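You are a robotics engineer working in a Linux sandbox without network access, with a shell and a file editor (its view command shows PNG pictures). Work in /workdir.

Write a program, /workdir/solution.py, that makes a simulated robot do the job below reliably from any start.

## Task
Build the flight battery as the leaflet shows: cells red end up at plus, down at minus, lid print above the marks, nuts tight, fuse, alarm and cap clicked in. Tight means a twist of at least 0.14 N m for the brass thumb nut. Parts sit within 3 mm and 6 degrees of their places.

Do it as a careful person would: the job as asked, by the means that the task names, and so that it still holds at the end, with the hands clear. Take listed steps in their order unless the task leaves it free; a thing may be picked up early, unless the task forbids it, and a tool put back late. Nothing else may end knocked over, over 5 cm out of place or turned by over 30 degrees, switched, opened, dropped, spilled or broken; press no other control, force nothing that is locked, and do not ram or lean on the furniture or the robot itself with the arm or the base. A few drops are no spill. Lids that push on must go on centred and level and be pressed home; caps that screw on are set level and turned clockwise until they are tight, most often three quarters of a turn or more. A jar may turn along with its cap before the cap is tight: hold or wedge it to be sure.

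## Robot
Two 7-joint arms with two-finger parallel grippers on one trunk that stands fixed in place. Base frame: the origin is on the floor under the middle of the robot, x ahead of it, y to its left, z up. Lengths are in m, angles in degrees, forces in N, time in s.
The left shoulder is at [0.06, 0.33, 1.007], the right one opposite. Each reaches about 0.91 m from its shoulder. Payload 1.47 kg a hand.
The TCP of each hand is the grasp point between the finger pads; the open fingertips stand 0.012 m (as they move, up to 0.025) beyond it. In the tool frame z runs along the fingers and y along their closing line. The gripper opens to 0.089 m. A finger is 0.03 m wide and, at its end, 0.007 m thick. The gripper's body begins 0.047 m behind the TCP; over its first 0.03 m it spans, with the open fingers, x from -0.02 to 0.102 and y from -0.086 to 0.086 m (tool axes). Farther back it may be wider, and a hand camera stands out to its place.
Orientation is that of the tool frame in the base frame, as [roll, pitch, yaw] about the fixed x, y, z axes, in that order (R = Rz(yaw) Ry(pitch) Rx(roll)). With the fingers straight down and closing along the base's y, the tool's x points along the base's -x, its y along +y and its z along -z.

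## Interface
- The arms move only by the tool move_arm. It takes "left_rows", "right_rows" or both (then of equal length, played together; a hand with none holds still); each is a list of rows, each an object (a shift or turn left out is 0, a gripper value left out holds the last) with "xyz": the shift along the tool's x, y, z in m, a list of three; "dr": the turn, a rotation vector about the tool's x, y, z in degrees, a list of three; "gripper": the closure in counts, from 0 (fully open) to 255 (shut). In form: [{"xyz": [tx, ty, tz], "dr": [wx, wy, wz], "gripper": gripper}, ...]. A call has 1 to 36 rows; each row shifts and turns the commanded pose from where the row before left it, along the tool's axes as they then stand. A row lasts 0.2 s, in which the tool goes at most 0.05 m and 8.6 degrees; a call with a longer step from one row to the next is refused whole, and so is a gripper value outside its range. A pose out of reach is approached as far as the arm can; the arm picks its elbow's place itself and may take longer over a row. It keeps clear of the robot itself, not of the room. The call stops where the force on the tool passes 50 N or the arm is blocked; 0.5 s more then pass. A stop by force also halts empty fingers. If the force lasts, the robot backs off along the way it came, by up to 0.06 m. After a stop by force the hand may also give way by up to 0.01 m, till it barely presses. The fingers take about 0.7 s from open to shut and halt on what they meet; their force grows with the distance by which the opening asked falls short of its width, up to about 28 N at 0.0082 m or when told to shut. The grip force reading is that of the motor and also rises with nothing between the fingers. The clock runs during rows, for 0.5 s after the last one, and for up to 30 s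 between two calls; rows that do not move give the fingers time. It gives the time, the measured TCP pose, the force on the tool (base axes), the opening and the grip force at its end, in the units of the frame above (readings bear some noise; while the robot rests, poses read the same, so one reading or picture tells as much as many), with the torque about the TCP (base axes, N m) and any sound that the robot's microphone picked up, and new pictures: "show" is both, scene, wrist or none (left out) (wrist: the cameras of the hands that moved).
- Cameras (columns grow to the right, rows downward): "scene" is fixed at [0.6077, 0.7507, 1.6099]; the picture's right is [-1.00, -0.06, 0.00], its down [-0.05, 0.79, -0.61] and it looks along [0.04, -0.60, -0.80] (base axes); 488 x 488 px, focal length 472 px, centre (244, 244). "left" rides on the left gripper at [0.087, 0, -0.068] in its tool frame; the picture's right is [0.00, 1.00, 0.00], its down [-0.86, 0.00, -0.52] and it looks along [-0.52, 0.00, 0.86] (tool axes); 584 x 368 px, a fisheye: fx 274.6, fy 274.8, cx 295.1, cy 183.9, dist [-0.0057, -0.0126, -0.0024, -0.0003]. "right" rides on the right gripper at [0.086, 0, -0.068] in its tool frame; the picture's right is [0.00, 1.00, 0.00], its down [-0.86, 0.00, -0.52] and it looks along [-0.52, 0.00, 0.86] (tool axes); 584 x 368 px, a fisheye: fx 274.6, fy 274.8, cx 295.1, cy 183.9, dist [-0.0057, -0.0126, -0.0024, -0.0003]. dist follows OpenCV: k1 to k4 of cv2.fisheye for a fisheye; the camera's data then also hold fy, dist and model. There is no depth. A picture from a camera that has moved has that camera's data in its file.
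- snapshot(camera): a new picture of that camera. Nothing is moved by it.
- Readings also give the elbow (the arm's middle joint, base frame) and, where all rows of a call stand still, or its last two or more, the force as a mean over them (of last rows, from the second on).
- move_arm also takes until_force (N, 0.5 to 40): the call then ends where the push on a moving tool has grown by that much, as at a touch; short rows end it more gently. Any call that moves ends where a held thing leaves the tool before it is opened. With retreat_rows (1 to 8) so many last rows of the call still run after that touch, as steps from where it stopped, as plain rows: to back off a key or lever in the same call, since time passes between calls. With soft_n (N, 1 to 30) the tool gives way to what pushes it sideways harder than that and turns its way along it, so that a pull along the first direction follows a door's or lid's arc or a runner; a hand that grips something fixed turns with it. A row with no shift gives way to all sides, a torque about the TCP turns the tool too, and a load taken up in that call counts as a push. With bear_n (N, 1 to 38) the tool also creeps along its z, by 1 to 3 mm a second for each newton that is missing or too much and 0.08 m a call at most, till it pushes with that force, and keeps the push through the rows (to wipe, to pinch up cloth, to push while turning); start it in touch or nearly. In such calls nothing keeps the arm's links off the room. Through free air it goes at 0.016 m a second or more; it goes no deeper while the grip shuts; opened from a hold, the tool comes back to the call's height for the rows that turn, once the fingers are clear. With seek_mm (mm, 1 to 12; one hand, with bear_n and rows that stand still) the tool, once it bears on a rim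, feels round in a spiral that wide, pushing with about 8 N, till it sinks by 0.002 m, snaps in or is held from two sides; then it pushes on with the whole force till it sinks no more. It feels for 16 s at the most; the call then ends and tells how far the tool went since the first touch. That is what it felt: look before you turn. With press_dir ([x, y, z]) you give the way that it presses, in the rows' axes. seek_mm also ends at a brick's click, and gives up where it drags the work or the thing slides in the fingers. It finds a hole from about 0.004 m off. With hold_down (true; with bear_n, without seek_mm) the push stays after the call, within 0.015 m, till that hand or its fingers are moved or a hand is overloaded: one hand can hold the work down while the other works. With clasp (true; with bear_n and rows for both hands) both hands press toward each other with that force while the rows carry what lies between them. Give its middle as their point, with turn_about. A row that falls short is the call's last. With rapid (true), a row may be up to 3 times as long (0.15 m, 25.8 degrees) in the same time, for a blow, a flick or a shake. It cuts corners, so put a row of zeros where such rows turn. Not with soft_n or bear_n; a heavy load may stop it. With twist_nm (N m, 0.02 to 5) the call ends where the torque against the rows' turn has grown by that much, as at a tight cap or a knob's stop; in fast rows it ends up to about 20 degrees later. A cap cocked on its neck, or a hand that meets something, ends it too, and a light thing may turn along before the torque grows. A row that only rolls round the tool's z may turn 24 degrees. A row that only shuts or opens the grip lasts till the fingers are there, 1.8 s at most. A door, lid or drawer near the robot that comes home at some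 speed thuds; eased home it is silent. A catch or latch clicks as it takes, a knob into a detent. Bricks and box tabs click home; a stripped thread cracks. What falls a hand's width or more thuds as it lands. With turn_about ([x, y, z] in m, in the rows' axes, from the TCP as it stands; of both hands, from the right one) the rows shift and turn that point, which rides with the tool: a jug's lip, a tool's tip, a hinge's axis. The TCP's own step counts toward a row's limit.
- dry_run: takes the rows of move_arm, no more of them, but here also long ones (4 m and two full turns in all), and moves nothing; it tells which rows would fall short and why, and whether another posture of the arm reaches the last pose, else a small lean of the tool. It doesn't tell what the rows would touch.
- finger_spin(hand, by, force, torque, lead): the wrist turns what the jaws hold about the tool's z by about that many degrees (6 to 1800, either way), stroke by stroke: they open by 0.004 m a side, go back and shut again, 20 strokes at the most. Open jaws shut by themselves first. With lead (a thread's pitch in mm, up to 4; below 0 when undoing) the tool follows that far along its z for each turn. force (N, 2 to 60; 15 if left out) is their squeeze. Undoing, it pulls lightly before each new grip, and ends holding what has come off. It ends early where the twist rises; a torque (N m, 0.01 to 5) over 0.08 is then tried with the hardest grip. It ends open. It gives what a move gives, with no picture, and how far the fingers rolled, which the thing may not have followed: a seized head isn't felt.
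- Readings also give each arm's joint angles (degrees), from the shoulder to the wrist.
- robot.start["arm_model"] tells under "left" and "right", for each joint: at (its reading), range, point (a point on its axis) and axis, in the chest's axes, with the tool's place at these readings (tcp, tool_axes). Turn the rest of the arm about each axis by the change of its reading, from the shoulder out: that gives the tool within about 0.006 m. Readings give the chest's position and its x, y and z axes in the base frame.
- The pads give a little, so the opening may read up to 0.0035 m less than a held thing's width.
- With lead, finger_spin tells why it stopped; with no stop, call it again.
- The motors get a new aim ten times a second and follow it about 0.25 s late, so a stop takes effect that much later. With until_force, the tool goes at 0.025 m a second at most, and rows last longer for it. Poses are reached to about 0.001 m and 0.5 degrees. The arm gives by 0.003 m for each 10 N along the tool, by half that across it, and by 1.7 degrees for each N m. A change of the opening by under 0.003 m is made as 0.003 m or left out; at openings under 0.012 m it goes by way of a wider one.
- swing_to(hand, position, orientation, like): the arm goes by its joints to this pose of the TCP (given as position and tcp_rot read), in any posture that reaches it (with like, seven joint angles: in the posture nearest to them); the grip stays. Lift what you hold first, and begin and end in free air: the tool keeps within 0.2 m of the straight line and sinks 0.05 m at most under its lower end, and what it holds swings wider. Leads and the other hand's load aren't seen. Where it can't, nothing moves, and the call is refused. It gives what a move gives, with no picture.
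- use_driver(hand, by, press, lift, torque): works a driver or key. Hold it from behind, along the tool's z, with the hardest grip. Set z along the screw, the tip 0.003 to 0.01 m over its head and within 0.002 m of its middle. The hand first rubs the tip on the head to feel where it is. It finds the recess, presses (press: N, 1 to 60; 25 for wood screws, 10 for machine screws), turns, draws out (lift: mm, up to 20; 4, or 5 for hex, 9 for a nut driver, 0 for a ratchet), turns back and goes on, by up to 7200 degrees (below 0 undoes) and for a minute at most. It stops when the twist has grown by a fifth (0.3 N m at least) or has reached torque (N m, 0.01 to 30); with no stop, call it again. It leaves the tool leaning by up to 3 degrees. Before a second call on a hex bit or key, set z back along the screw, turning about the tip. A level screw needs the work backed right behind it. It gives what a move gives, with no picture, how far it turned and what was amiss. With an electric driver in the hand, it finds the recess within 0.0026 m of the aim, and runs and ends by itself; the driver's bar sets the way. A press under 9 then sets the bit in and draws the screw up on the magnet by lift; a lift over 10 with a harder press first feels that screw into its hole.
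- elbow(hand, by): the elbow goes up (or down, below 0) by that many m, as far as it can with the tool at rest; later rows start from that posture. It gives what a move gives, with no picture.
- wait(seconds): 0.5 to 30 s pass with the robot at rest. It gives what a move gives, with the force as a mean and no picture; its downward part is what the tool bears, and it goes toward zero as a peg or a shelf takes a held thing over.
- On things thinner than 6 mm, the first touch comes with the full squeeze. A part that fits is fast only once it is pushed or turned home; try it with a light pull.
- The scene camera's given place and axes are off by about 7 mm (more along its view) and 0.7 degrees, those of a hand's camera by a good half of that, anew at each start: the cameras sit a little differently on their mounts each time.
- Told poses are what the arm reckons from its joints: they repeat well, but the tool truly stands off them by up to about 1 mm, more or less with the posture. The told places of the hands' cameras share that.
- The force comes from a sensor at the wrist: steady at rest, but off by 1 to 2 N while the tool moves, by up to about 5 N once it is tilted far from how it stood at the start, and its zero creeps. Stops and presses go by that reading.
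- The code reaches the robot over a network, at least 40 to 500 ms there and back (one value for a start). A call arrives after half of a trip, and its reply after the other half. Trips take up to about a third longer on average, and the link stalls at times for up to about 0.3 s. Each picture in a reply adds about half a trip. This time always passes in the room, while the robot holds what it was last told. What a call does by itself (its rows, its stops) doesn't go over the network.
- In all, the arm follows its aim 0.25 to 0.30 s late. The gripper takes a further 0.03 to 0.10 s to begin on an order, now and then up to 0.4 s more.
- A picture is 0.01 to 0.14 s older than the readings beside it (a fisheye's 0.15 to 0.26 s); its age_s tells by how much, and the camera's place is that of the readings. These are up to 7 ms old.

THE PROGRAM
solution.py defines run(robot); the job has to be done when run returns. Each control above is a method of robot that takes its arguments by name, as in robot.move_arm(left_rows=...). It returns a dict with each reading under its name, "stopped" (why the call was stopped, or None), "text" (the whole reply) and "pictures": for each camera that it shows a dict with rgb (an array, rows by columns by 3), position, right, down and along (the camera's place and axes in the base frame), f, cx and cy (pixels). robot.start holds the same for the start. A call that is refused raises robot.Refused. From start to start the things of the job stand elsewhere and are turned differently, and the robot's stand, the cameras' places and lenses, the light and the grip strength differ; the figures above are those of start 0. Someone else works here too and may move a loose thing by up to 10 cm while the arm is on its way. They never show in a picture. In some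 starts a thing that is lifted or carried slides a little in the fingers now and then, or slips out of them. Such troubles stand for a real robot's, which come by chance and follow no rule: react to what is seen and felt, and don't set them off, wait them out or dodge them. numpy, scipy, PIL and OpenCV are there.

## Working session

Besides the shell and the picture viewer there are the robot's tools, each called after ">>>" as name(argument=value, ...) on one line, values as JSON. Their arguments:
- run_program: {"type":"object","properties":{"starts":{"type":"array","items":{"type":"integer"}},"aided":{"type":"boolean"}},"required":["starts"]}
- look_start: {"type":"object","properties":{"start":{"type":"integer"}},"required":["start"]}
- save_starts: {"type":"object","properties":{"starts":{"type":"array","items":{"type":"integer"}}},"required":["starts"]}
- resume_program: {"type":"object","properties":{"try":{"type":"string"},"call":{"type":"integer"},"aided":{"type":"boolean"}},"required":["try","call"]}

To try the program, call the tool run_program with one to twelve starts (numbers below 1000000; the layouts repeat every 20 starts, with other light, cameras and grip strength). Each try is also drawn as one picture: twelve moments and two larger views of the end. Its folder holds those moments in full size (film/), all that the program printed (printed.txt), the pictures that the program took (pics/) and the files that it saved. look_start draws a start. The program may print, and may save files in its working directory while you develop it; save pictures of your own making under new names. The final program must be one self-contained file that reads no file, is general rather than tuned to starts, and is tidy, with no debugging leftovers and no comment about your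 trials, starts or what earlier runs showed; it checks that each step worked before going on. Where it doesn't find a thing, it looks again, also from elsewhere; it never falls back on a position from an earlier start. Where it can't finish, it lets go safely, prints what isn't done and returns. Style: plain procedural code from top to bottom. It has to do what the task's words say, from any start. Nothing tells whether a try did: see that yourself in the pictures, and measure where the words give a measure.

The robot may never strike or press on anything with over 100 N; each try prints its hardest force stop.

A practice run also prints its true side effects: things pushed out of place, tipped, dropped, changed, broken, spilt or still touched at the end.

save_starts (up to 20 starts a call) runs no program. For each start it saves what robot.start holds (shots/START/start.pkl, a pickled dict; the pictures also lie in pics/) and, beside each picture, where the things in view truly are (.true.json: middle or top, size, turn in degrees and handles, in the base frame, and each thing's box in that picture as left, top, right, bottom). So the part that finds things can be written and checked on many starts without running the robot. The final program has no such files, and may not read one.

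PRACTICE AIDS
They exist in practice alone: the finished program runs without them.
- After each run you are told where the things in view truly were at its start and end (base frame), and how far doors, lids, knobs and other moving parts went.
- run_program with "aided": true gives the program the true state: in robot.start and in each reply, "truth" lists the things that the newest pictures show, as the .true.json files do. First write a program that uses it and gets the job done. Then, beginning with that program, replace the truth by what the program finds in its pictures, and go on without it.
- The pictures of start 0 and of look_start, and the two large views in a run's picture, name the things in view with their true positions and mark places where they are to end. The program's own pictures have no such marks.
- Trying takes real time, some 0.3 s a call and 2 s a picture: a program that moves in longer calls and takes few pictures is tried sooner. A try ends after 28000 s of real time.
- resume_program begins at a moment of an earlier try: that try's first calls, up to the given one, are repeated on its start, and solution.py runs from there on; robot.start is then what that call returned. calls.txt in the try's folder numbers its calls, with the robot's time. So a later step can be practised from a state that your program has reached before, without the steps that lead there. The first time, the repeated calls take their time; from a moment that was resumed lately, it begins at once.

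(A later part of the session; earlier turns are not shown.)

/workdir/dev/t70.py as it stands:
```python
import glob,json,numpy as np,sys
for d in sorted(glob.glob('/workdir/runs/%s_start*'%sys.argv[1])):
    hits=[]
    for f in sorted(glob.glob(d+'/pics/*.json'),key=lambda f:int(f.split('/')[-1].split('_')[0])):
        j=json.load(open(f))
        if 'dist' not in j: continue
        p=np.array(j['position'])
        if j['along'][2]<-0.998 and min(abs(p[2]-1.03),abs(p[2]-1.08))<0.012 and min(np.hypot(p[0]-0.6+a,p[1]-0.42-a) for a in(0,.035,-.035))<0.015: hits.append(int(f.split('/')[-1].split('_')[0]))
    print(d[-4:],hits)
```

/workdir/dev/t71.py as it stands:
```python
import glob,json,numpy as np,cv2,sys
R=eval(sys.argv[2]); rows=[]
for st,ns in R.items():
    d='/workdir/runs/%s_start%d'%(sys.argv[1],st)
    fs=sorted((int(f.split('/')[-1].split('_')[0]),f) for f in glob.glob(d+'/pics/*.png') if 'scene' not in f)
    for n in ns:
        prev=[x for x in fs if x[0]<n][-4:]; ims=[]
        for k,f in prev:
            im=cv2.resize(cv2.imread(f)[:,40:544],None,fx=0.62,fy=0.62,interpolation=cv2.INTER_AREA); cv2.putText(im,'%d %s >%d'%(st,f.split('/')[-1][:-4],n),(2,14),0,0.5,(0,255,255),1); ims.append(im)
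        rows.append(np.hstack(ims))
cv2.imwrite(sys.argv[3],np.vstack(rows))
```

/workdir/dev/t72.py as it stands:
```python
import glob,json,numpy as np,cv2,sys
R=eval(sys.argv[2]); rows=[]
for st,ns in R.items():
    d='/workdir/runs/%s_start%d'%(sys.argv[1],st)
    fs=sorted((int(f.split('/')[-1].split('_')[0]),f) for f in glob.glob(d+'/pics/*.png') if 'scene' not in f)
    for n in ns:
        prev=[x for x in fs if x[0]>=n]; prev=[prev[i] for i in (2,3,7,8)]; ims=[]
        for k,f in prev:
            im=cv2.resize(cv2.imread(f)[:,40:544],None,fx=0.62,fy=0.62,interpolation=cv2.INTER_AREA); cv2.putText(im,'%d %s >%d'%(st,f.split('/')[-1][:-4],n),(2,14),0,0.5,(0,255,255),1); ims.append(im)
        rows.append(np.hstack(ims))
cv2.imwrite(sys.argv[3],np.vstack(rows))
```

>>> run_program(starts=[1107,1109,1110,1112,1113,1114,1115,1116,1117,1119])

```text
start 1107: the program ran to its end; ended at 2731 s after 1386 calls; force stops 0; side effects: none; picture: runs/046_start1107/film.png
truly, at the start (base frame, m): pack base middle [0.623, 0.088, 0.8], turned 177.0 degrees; blue cell middle [0.567, 0.41, 0.75], turned -94.0 degrees; blue cell middle [0.634, 0.339, 0.783], turned -96.0 degrees; blue cell middle [0.698, 0.332, 0.783], turned -96.0 degrees; blue cell middle [0.705, 0.392, 0.783], turned -96.0 degrees; blue cell middle [0.581, 0.172, 0.775], turned 56.0 degrees; blue cell middle [0.692, 0.273, 0.783], turned -96.0 degrees; side panel middle [0.789, 0.323, 0.793], turned -96.0 degrees; side panel middle [0.858, 0.316, 0.793], turned -96.0 degrees; cell grid middle [0.753, -0.211, 0.76], turned -78.0 degrees; copper link middle [0.547, -0.098, 0.745], turned 32.0 degrees; copper link middle [0.595, -0.031, 0.748], turned -4.0 degrees; copper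 link middle [0.573, -0.366, 0.753], turned -119.0 degrees; pack lid middle [0.817, -0.197, 0.758], turned -78.0 degrees; brass thumb nut middle [0.51, -0.252, 0.747], turned 177.0 degrees; brass thumb nut middle [0.567, -0.313, 0.75], turned -70.0 degrees
truly, at the end (base frame, m): pack base middle [0.612, -0.001, 0.8], turned 129.0 degrees; blue cell middle [0.652, -0.049, 0.781], turned 36.0 degrees; side panel middle [0.6, -0.012, 0.791], turned -51.0 degrees; side panel middle [0.625, 0.009, 0.791], turned -51.0 degrees; cell grid middle [0.612, -0.001, 0.823], turned -51.0 degrees; pack lid middle [0.612, -0.001, 0.846], turned 129.0 degrees; brass thumb nut middle [0.668, -0.069, 0.855], turned 108.0 degrees; brass thumb nut middle [0.555, 0.068, 0.855], turned -19.0 degrees; blade fuse middle [0.638, -0.033, 0.862], turned 129.0 degrees; voltage alarm middle [0.612, -0.001, 0.864], turned 129.0 degrees; dust cap middle [0.587, 0.029, 0.861], turned 129.0 degrees

start 1109: the program ran to its end; ended at 2409 s after 1261 calls; force stops 0; side effects: none; picture: runs/046_start1109/film.png
truly, at the start (base frame, m): pack base middle [0.69, 0.041, 0.8], turned -136.0 degrees; blue cell middle [0.667, 0.501, 0.775], turned -67.0 degrees; blue cell middle [0.62, 0.284, 0.783], turned -80.0 degrees; blue cell middle [0.683, 0.296, 0.783], turned -80.0 degrees; blue cell middle [0.673, 0.355, 0.783], turned -80.0 degrees; blue cell middle [0.63, 0.225, 0.783], turned -80.0 degrees; blue cell middle [0.694, 0.237, 0.783], turned -80.0 degrees; side panel middle [0.773, 0.313, 0.793], turned -80.0 degrees; side panel middle [0.842, 0.325, 0.793], turned -80.0 degrees; cell grid middle [0.695, -0.291, 0.76], turned -91.0 degrees; copper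 link middle [0.527, 0.074, 0.748], turned -36.0 degrees; copper link middle [0.621, -0.434, 0.745], turned 2.0 degrees; copper link middle [0.766, -0.072, 0.748], turned -9.0 degrees; pack lid middle [0.76, -0.292, 0.758], turned -91.0 degrees; brass thumb nut middle [0.524, -0.052, 0.747], turned -52.0 degrees; brass thumb nut middle [0.504, -0.362, 0.755], turned 119.0 degrees
truly, at the end (base frame, m): pack base middle [0.608, -0.002, 0.8], turned -90.0 degrees; blue cell middle [0.608, -0.064, 0.781], turned -80.0 degrees; side panel middle [0.592, -0.002, 0.791], turned -90.0 degrees; cell grid middle [0.608, -0.002, 0.823], turned -91.0 degrees; pack lid middle [0.608, -0.002, 0.846], turned -91.0 degrees; brass thumb nut middle [0.607, -0.091, 0.855], turned 5.0 degrees; brass thumb nut middle [0.609, 0.087, 0.855], turned 4.0 degrees; blade fuse middle [0.608, 0.039, 0.862], turned 89.0 degrees; voltage alarm middle [0.608, -0.002, 0.864], turned 89.0 degrees; dust cap middle [0.608, -0.041, 0.861], turned 89.0 degrees; fittings board middle [0.646, -0.29, 0.748], turned -91.0 degrees; cell rack middle [0.727, 0.304, 0.755], turned -80.0 degrees

start 1110: the program ran to its end; ended at 2293 s after 1219 calls; force stops 0; side effects: none; picture: runs/046_start1110/film.png
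truly, at the start (base frame, m): pack base middle [0.681, -0.031, 0.8], turned -176.0 degrees; blue cell middle [0.524, 0.228, 0.775], turned -39.0 degrees; blue cell middle [0.62, 0.212, 0.783], turned -74.0 degrees; blue cell middle [0.682, 0.231, 0.783], turned -74.0 degrees; blue cell middle [0.666, 0.288, 0.783], turned -74.0 degrees; blue cell middle [0.606, 0.15, 0.783], turned 46.0 degrees; blue cell middle [0.699, 0.173, 0.783], turned -74.0 degrees; side panel middle [0.77, 0.256, 0.793], turned -74.0 degrees; side panel middle [0.837, 0.275, 0.793], turned -74.0 degrees; cell grid middle [0.719, -0.256, 0.76], turned -86.0 degrees; copper link middle [0.846, -0.024, 0.748], turned 134.0 degrees; copper link middle [0.889, -0.252, 0.748], turned 37.0 degrees; copper link middle [0.591, -0.502, 0.748], turned 160.0 degrees; pack lid middle [0.771, -0.248, 0.758], turned -86.0 degrees; brass thumb nut middle [0.548, -0.252, 0.755], turned 150.0 degrees; brass thumb nut middle [0.575, -0.351, 0.755], turned -3.0 degrees
truly, at the end (base frame, m): pack base middle [0.595, -0.015, 0.8], turned -101.0 degrees; side panel middle [0.611, -0.018, 0.791], turned -101.0 degrees; side panel middle [0.58, -0.011, 0.791], turned -101.0 degrees; cell grid middle [0.595, -0.015, 0.823], turned -101.0 degrees; pack lid middle [0.595, -0.015, 0.846], turned -101.0 degrees; brass thumb nut middle [0.612, 0.072, 0.855], turned 93.0 degrees; brass thumb nut middle [0.578, -0.102, 0.855], turned 30.0 degrees; blade fuse middle [0.603, 0.025, 0.862], turned 79.0 degrees; voltage alarm middle [0.595, -0.015, 0.864], turned -101.0 degrees; dust cap middle [0.588, -0.053, 0.861], turned 79.0 degrees; fittings board middle [0.674, -0.258, 0.748], turned -87.0 degrees

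start 1112: the program ran to its end; ended at 2642 s after 1353 calls; force stops 0; side effects: none; picture: runs/046_start1112/film.png
truly, at the start (base frame, m): pack base middle [0.715, 0.141, 0.8], turned -4.0 degrees; blue cell middle [0.605, 0.482, 0.783], turned -74.0 degrees; blue cell middle [0.583, 0.388, 0.783], turned -106.0 degrees; blue cell middle [0.646, 0.371, 0.783], turned -106.0 degrees; blue cell middle [0.662, 0.429, 0.783], turned -106.0 degrees; blue cell middle [0.567, 0.331, 0.783], turned -106.0 degrees; blue cell middle [0.63, 0.313, 0.783], turned -106.0 degrees; side panel middle [0.733, 0.346, 0.793], turned -106.0 degrees; side panel middle [0.801, 0.328, 0.793], turned -106.0 degrees; cell grid middle [0.746, -0.127, 0.76], turned -86.0 degrees; copper link middle [0.877, -0.107, 0.748], turned -80.0 degrees; copper link middle [0.542, -0.259, 0.753], turned 27.0 degrees; copper link middle [0.553, -0.027, 0.756], turned -82.0 degrees; pack lid middle [0.811, -0.123, 0.758], turned -86.0 degrees; brass thumb nut middle [0.507, -0.034, 0.747], turned 122.0 degrees; brass thumb nut middle [0.606, -0.169, 0.755], turned -83.0 degrees
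truly, at the end (base frame, m): pack base middle [0.61, 0.089, 0.8], turned -51.0 degrees; side panel middle [0.597, 0.079, 0.791], turned -51.0 degrees; side panel middle [0.623, 0.098, 0.791], turned -52.0 degrees; cell grid middle [0.61, 0.089, 0.823], turned -52.0 degrees; pack lid middle [0.61, 0.088, 0.846], turned -52.0 degrees; brass thumb nut middle [0.554, 0.159, 0.855], turned 41.0 degrees; brass thumb nut middle [0.665, 0.019, 0.855], turned -39.0 degrees; blade fuse middle [0.584, 0.121, 0.863], turned -52.0 degrees; voltage alarm middle [0.61, 0.088, 0.864], turned 129.0 degrees; dust cap middle [0.634, 0.058, 0.861], turned 128.0 degrees; cell rack middle [0.689, 0.358, 0.755], turned -106.0 degrees

start 1113: the program ran to its end; ended at 2679 s after 1601 calls; force stops 0; side effects: none; picture: runs/046_start1113/film.png
truly, at the start (base frame, m): pack base middle [0.696, 0.075, 0.8], turned 108.0 degrees; blue cell middle [0.544, 0.368, 0.775], turned 131.0 degrees; blue cell middle [0.626, 0.348, 0.783], turned -87.0 degrees; blue cell middle [0.73, 0.344, 0.783], turned 132.0 degrees; blue cell middle [0.687, 0.411, 0.783], turned -87.0 degrees; blue cell middle [0.526, 0.289, 0.775], turned -31.0 degrees; blue cell middle [0.694, 0.291, 0.783], turned -87.0 degrees; side panel middle [0.781, 0.356, 0.793], turned -87.0 degrees; side panel middle [0.851, 0.36, 0.793], turned -87.0 degrees; cell grid middle [0.516, -0.154, 0.752], turned 93.0 degrees; copper link middle [0.728, -0.12, 0.756], turned -119.0 degrees; copper link middle [0.532, 0.059, 0.748], turned -86.0 degrees; copper link middle [0.557, -0.441, 0.748], turned -32.0 degrees; pack lid middle [0.829, -0.247, 0.758], turned -97.0 degrees; brass thumb nut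 middle [0.61, -0.161, 0.755], turned -180.0 degrees; brass thumb nut middle [0.524, -0.305, 0.747], turned -71.0 degrees
truly, at the end (base frame, m): pack base middle [0.613, 0.015, 0.8], turned 90.0 degrees; blue cell middle [0.613, -0.047, 0.781], turned -31.0 degrees; side panel middle [0.596, 0.015, 0.791], turned -90.0 degrees; side panel middle [0.628, 0.017, 0.791], turned -90.0 degrees; cell grid middle [0.613, 0.016, 0.823], turned 90.0 degrees; pack lid middle [0.613, 0.015, 0.846], turned 90.0 degrees; brass thumb nut middle [0.612, 0.104, 0.855], turned 167.0 degrees; brass thumb nut middle [0.613, -0.074, 0.855], turned -143.0 degrees; blade fuse middle [0.613, -0.026, 0.862], turned 90.0 degrees; voltage alarm middle [0.613, 0.015, 0.864], turned 90.0 degrees; dust cap middle [0.613, 0.054, 0.861], turned 90.0 degrees; cell rack middle [0.735, 0.353, 0.755], turned -87.0 degrees

start 1114: the program ran to its end; ended at 2400 s after 1287 calls; force stops 0; side effects: none; picture: runs/046_start1114/film.png
truly, at the start (base frame, m): pack base middle [0.587, 0.012, 0.8], turned -89.0 degrees; blue cell middle [0.521, 0.502, 0.775], turned 35.0 degrees; blue cell middle [0.62, 0.406, 0.783], turned -102.0 degrees; blue cell middle [0.684, 0.392, 0.783], turned -102.0 degrees; blue cell middle [0.696, 0.451, 0.783], turned -102.0 degrees; blue cell middle [0.607, 0.347, 0.783], turned -102.0 degrees; blue cell middle [0.671, 0.333, 0.783], turned -102.0 degrees; side panel middle [0.772, 0.373, 0.793], turned -102.0 degrees; side panel middle [0.841, 0.358, 0.793], turned -102.0 degrees; cell grid middle [0.697, 0.025, 0.752], turned 61.0 degrees; copper link middle [0.593, -0.36, 0.756], turned -128.0 degrees; copper link middle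 [0.729, -0.378, 0.756], turned -165.0 degrees; copper link middle [0.607, -0.437, 0.748], turned -118.0 degrees; pack lid middle [0.845, -0.284, 0.758], turned -70.0 degrees; brass thumb nut middle [0.519, -0.209, 0.747], turned 121.0 degrees; brass thumb nut middle [0.518, -0.344, 0.747], turned 145.0 degrees
truly, at the end (base frame, m): pack base middle [0.58, 0.015, 0.8], turned -90.0 degrees; side panel middle [0.597, 0.015, 0.791], turned -90.0 degrees; side panel middle [0.564, 0.015, 0.791], turned -90.0 degrees; cell grid middle [0.58, 0.015, 0.823], turned 90.0 degrees; pack lid middle [0.58, 0.015, 0.846], turned -90.0 degrees; brass thumb nut middle [0.58, 0.104, 0.855], turned 68.0 degrees; brass thumb nut middle [0.581, -0.074, 0.855], turned 157.0 degrees; blade fuse middle [0.58, 0.057, 0.863], turned 90.0 degrees; voltage alarm middle [0.58, 0.015, 0.864], turned 90.0 degrees; dust cap middle [0.58, -0.024, 0.861], turned 90.0 degrees; cell rack middle [0.73, 0.382, 0.755], turned -102.0 degrees

start 1115: the program ran to its end; ended at 2240 s after 1297 calls; force stops 0; side effects: none; picture: runs/046_start1115/film.png
truly, at the start (base frame, m): pack base middle [0.653, -0.015, 0.8], turned 170.0 degrees; blue cell middle [0.515, 0.333, 0.75], turned -72.0 degrees; blue cell middle [0.619, 0.255, 0.783], turned -75.0 degrees; blue cell middle [0.705, 0.289, 0.783], turned 99.0 degrees; blue cell middle [0.666, 0.33, 0.783], turned -75.0 degrees; blue cell middle [0.634, 0.197, 0.783], turned -75.0 degrees; blue cell middle [0.697, 0.213, 0.783], turned -75.0 degrees; side panel middle [0.769, 0.295, 0.793], turned -75.0 degrees; side panel middle [0.837, 0.312, 0.793], turned -75.0 degrees; cell grid middle [0.703, -0.429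, 0.76], turned -88.0 degrees; copper link middle [0.733, -0.111, 0.748], turned -103.0 degrees; copper link middle [0.525, -0.294, 0.754], turned 17.0 degrees; copper link middle [0.708, -0.182, 0.748], turned 91.0 degrees; pack lid middle [0.795, -0.35, 0.758], turned -90.0 degrees; brass thumb nut middle [0.592, -0.112, 0.747], turned 57.0 degrees; brass thumb nut middle [0.56, -0.39, 0.755], turned 180.0 degrees
truly, at the end (base frame, m): pack base middle [0.61, 0.03, 0.8], turned 89.0 degrees; blue cell middle [0.609, -0.032, 0.781], turned -45.0 degrees; side panel middle [0.594, 0.031, 0.791], turned -91.0 degrees; side panel middle [0.626, 0.03, 0.791], turned -91.0 degrees; cell grid middle [0.61, 0.03, 0.823], turned -91.0 degrees; pack lid middle [0.61, 0.03, 0.846], turned 89.0 degrees; brass thumb nut middle [0.611, 0.119, 0.855], turned 65.0 degrees; brass thumb nut middle [0.609, -0.059, 0.855], turned 141.0 degrees; blade fuse middle [0.61, -0.011, 0.862], turned 89.0 degrees; voltage alarm middle [0.61, 0.03, 0.864], turned 89.0 degrees; dust cap middle [0.611, 0.069, 0.861], turned 89.0 degrees; fittings board middle [0.681, -0.35, 0.748], turned -90.0 degrees

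start 1116: the program ran to its end; ended at 2258 s after 1326 calls; force stops 0; side effects: none; picture: runs/046_start1116/film.png
truly, at the start (base frame, m): pack base middle [0.653, -0.07, 0.8], turned -75.0 degrees; blue cell middle [0.533, 0.379, 0.775], turned -165.0 degrees; blue cell middle [0.592, 0.233, 0.783], turned -91.0 degrees; blue cell middle [0.718, 0.249, 0.783], turned -71.0 degrees; blue cell middle [0.658, 0.292, 0.783], turned -91.0 degrees; blue cell middle [0.558, 0.18, 0.783], turned -36.0 degrees; blue cell middle [0.656, 0.172, 0.783], turned -91.0 degrees; side panel middle [0.748, 0.23, 0.793], turned -91.0 degrees; side panel middle [0.818, 0.229, 0.793], turned -91.0 degrees; cell grid middle [0.75, -0.213, 0.76], turned -100.0 degrees; copper link middle [0.591, -0.422, 0.756], turned 22.0 degrees; copper link middle [0.536, -0.224, 0.753], turned 36.0 degrees; copper link middle [0.878, -0.31, 0.748], turned 117.0 degrees; pack lid middle [0.81, -0.333, 0.758], turned -92.0 degrees; brass thumb nut middle [0.576, -0.285, 0.755], turned 178.0 degrees; brass thumb nut middle [0.511, -0.377, 0.747], turned -15.0 degrees
truly, at the end (base frame, m): pack base middle [0.612, 0.001, 0.8], turned -91.0 degrees; blue cell middle [0.611, -0.062, 0.781], turned -77.0 degrees; side panel middle [0.596, 0.0, 0.791], turned -91.0 degrees; cell grid middle [0.611, 0.0, 0.823], turned -91.0 degrees; pack lid middle [0.612, 0.001, 0.846], turned -91.0 degrees; brass thumb nut middle [0.611, -0.088, 0.855], turned -168.0 degrees; brass thumb nut middle [0.613, 0.09, 0.855], turned -111.0 degrees; blade fuse middle [0.612, 0.042, 0.862], turned 89.0 degrees; voltage alarm middle [0.612, 0.001, 0.864], turned 89.0 degrees; dust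 cap middle [0.611, -0.038, 0.861], turned -91.0 degrees; fittings board middle [0.696, -0.329, 0.748], turned -92.0 degrees

start 1117: the program ran to its end; ended at 2208 s after 1267 calls; force stops 0; side effects: none; picture: runs/046_start1117/film.png
truly, at the start (base frame, m): pack base middle [0.656, -0.021, 0.8], turned -89.0 degrees; blue cell middle [0.597, 0.431, 0.775], turned 123.0 degrees; blue cell middle [0.602, 0.262, 0.783], turned -98.0 degrees; blue cell middle [0.728, 0.271, 0.783], turned 85.0 degrees; blue cell middle [0.675, 0.313, 0.783], turned -98.0 degrees; blue cell middle [0.594, 0.203, 0.783], turned -98.0 degrees; blue cell middle [0.658, 0.194, 0.783], turned -98.0 degrees; side panel middle [0.756, 0.241, 0.793], turned -98.0 degrees; side panel middle [0.826, 0.232, 0.793], turned -98.0 degrees; cell grid middle [0.802, -0.115, 0.757], turned -134.0 degrees; copper link middle [0.53, 0.075, 0.748], turned -73.0 degrees; copper link middle [0.504, -0.327, 0.748], turned 148.0 degrees; copper link middle [0.503, -0.192, 0.748], turned 58.0 degrees; pack lid middle [0.885, -0.296, 0.756], turned -8.0 degrees; brass thumb nut middle [0.578, -0.303, 0.755], turned -120.0 degrees; brass thumb nut middle [0.585, -0.377, 0.755], turned -52.0 degrees
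truly, at the end (base frame, m): pack base middle [0.61, -0.001, 0.8], turned -89.0 degrees; blue cell middle [0.611, -0.064, 0.781], turned -68.0 degrees; side panel middle [0.594, -0.001, 0.791], turned -89.0 degrees; cell grid middle [0.61, -0.001, 0.823], turned -89.0 degrees; pack lid middle [0.61, 0.0, 0.846], turned -89.0 degrees; brass thumb nut middle [0.609, 0.088, 0.855], turned -162.0 degrees; brass thumb nut middle [0.611, -0.09, 0.855], turned 0.0 degrees; blade fuse middle [0.61, 0.041, 0.862], turned 91.0 degrees; voltage alarm middle [0.61, 0.0, 0.864], turned 90.0 degrees; dust cap middle [0.611, -0.039, 0.861], turned 89.0 degrees; fittings board middle [0.692, -0.302, 0.748], turned -85.0 degrees

start 1119: the program ran to its end; ended at 2628 s after 1282 calls; force stops 0; side effects: none; picture: runs/046_start1119/film.png
truly, at the start (base frame, m): pack base middle [0.679, -0.069, 0.8], turned 149.0 degrees; blue cell middle [0.619, 0.443, 0.75], turned 177.0 degrees; blue cell middle [0.611, 0.276, 0.783], turned -97.0 degrees; blue cell middle [0.71, 0.282, 0.783], turned -90.0 degrees; blue cell middle [0.683, 0.327, 0.783], turned -97.0 degrees; blue cell middle [0.523, 0.119, 0.775], turned 21.0 degrees; blue cell middle [0.668, 0.208, 0.783], turned -97.0 degrees; side panel middle [0.766, 0.256, 0.793], turned -97.0 degrees; side panel middle [0.835, 0.248, 0.793], turned -97.0 degrees; cell grid middle [0.717, -0.541, 0.759], turned 77.0 degrees; copper link middle [0.815, 0.062, 0.748], turned 135.0 degrees; copper link middle [0.505, -0.342, 0.748], turned -51.0 degrees; copper link middle [0.584, -0.466, 0.756], turned 151.0 degrees; pack lid middle [0.857, -0.358, 0.758], turned 5.0 degrees; brass thumb nut middle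 [0.55, -0.191, 0.747], turned -42.0 degrees; brass thumb nut middle [0.578, -0.405, 0.755], turned -123.0 degrees
truly, at the end (base frame, m): pack base middle [0.609, 0.0, 0.8], turned 91.0 degrees; blue cell middle [0.61, -0.062, 0.781], turned 6.0 degrees; side panel middle [0.625, 0.0, 0.791], turned -89.0 degrees; side panel middle [0.593, 0.0, 0.791], turned -89.0 degrees; cell grid middle [0.609, 0.001, 0.823], turned 91.0 degrees; pack lid middle [0.61, 0.001, 0.846], turned 91.0 degrees; brass thumb nut middle [0.61, -0.089, 0.855], turned -145.0 degrees; brass thumb nut middle [0.608, 0.089, 0.855], turned -152.0 degrees; blade fuse middle [0.61, -0.041, 0.863], turned 91.0 degrees; voltage alarm middle [0.61, 0.001, 0.864], turned 91.0 degrees; dust cap middle [0.609, 0.04, 0.861], turned 90.0 degrees; fittings board middle [0.716, -0.387, 0.748], turned -104.0 degrees
```

```bash
cd /workdir/dev; E="{1107:(.612,-.001,129),1109:(.608,-.002,-90),1110:(.595,-.015,-101),1112:(.61,.089,-51),1113:(.613,.015,90),1114:(.58,.015,-90),1115:(.61,.03,89),1116:(.612,.001,-91),1117:(.61,-.001,-89),1119:(.609,0,91)}"; cat ../runs/046_start*/printed.txt | head; python3 verify2.py 046 "$E"; cp a.png b.png; python3 verify.py 046 "$E"; python3 t70.py 046
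```

```text
1107 [36, 511, 624]
1109 [36, 860]
1110 [36]
1112 [33, 853]
1113 [36, 481, 535, 644, 1023, 1098]
1114 [36, 880]
1115 [33]
1116 [36, 459]
1117 [34]
1119 [36]
```

View /workdir/dev/a.png

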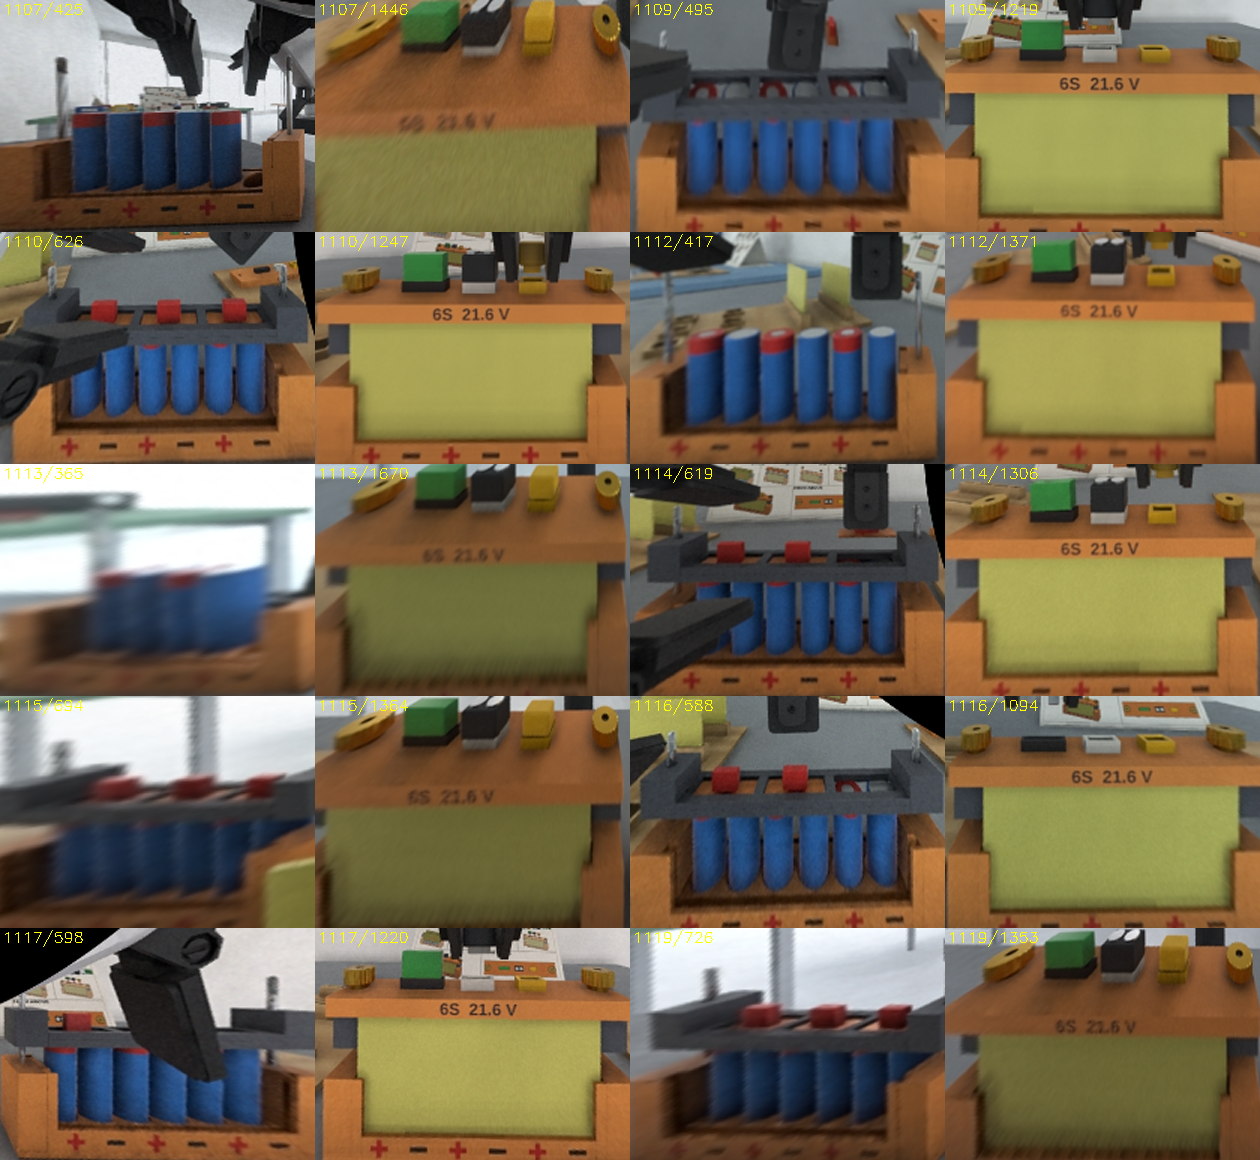

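View /workdir/dev/b.png

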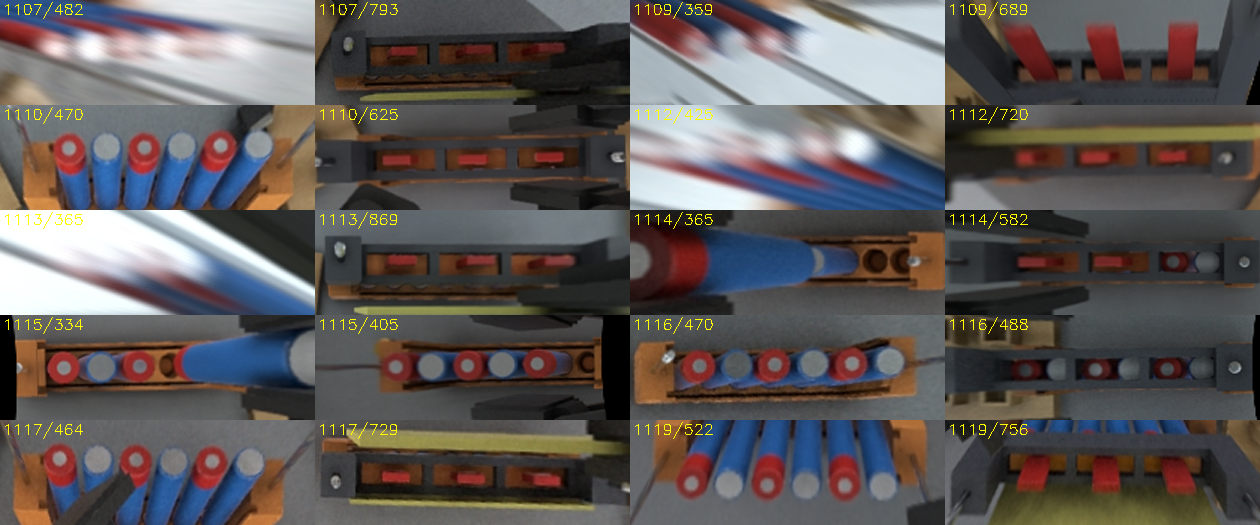

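```bash
cd /workdir/dev; sed -e 's/prev=\[x for x in fs if x\[0\]<n\]\[-4:\]/aft=[x for x in fs if x[0]>=n]; prev=[x for x in fs if x[0]<n][-2:]+[aft[3],aft[8]]/' t71.py > t72.py; python3 t72.py 046 "{1107:[511,624],1109:[860],1112:[853],1114:[880],1116:[459]}" a.png; python3 t72.py 046 "{1113:[481,535,644,1023,1098]}" b.png
```

```text
(no output)
```

View /workdir/dev/a.png

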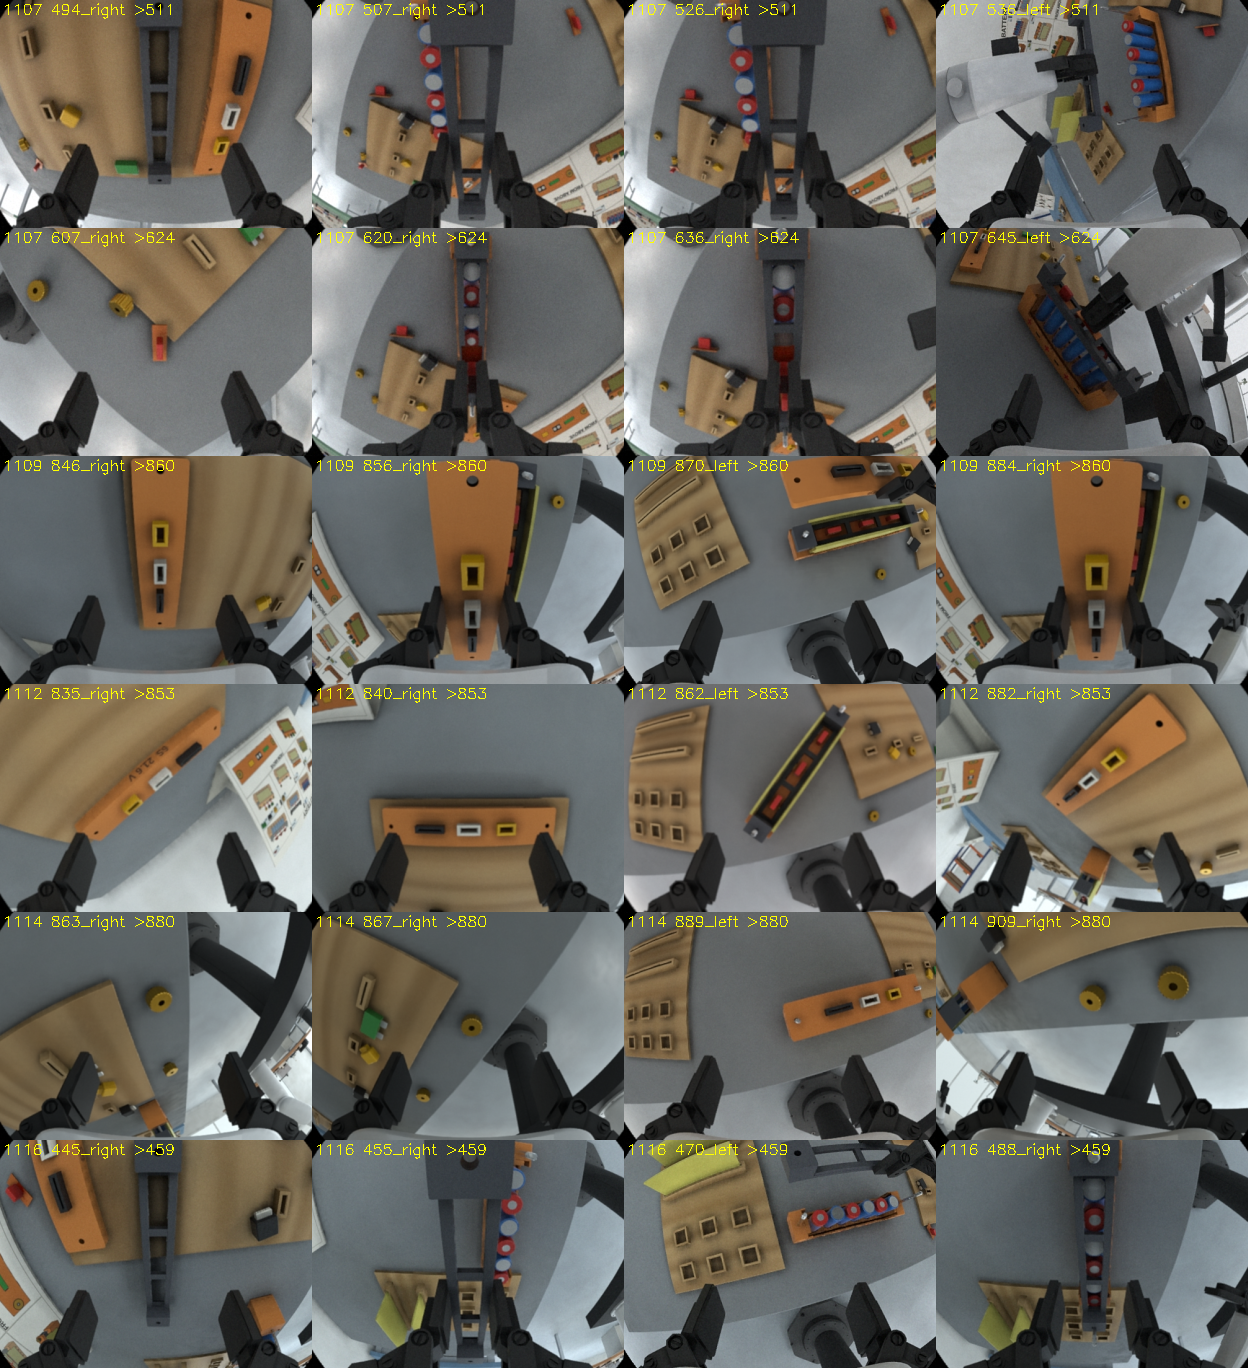

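View /workdir/dev/b.png

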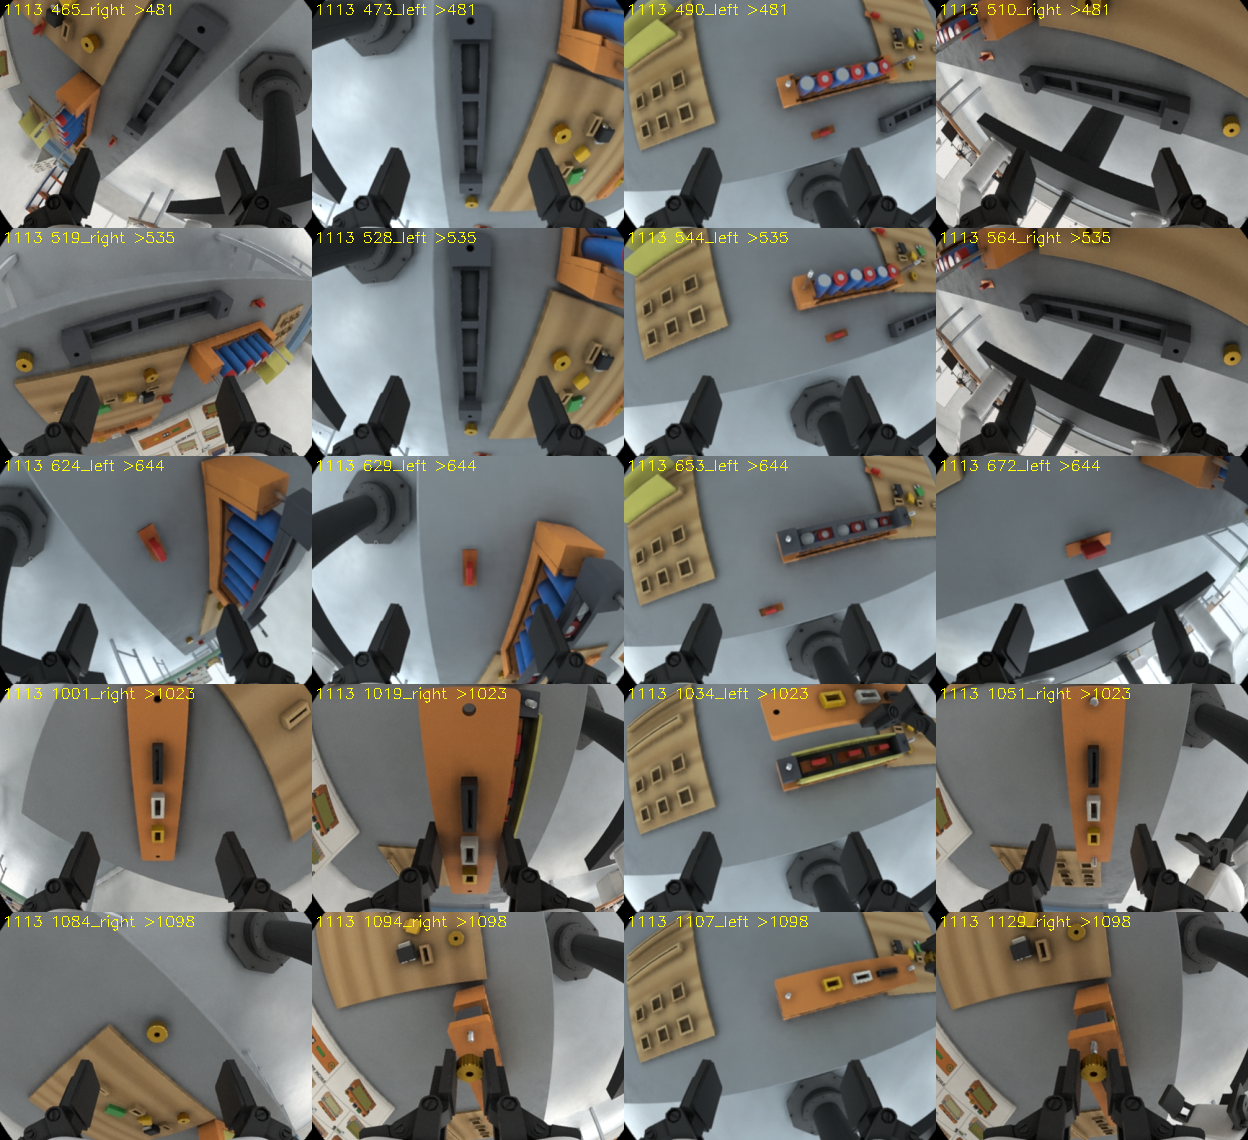

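```bash
cd /workdir; cmp solution.py runs/046_start1119/solution.py && cmp solution.py runs/045_start1100/solution.py && echo identical; wc -l solution.py
```

```text
identical
2618 solution.py
```

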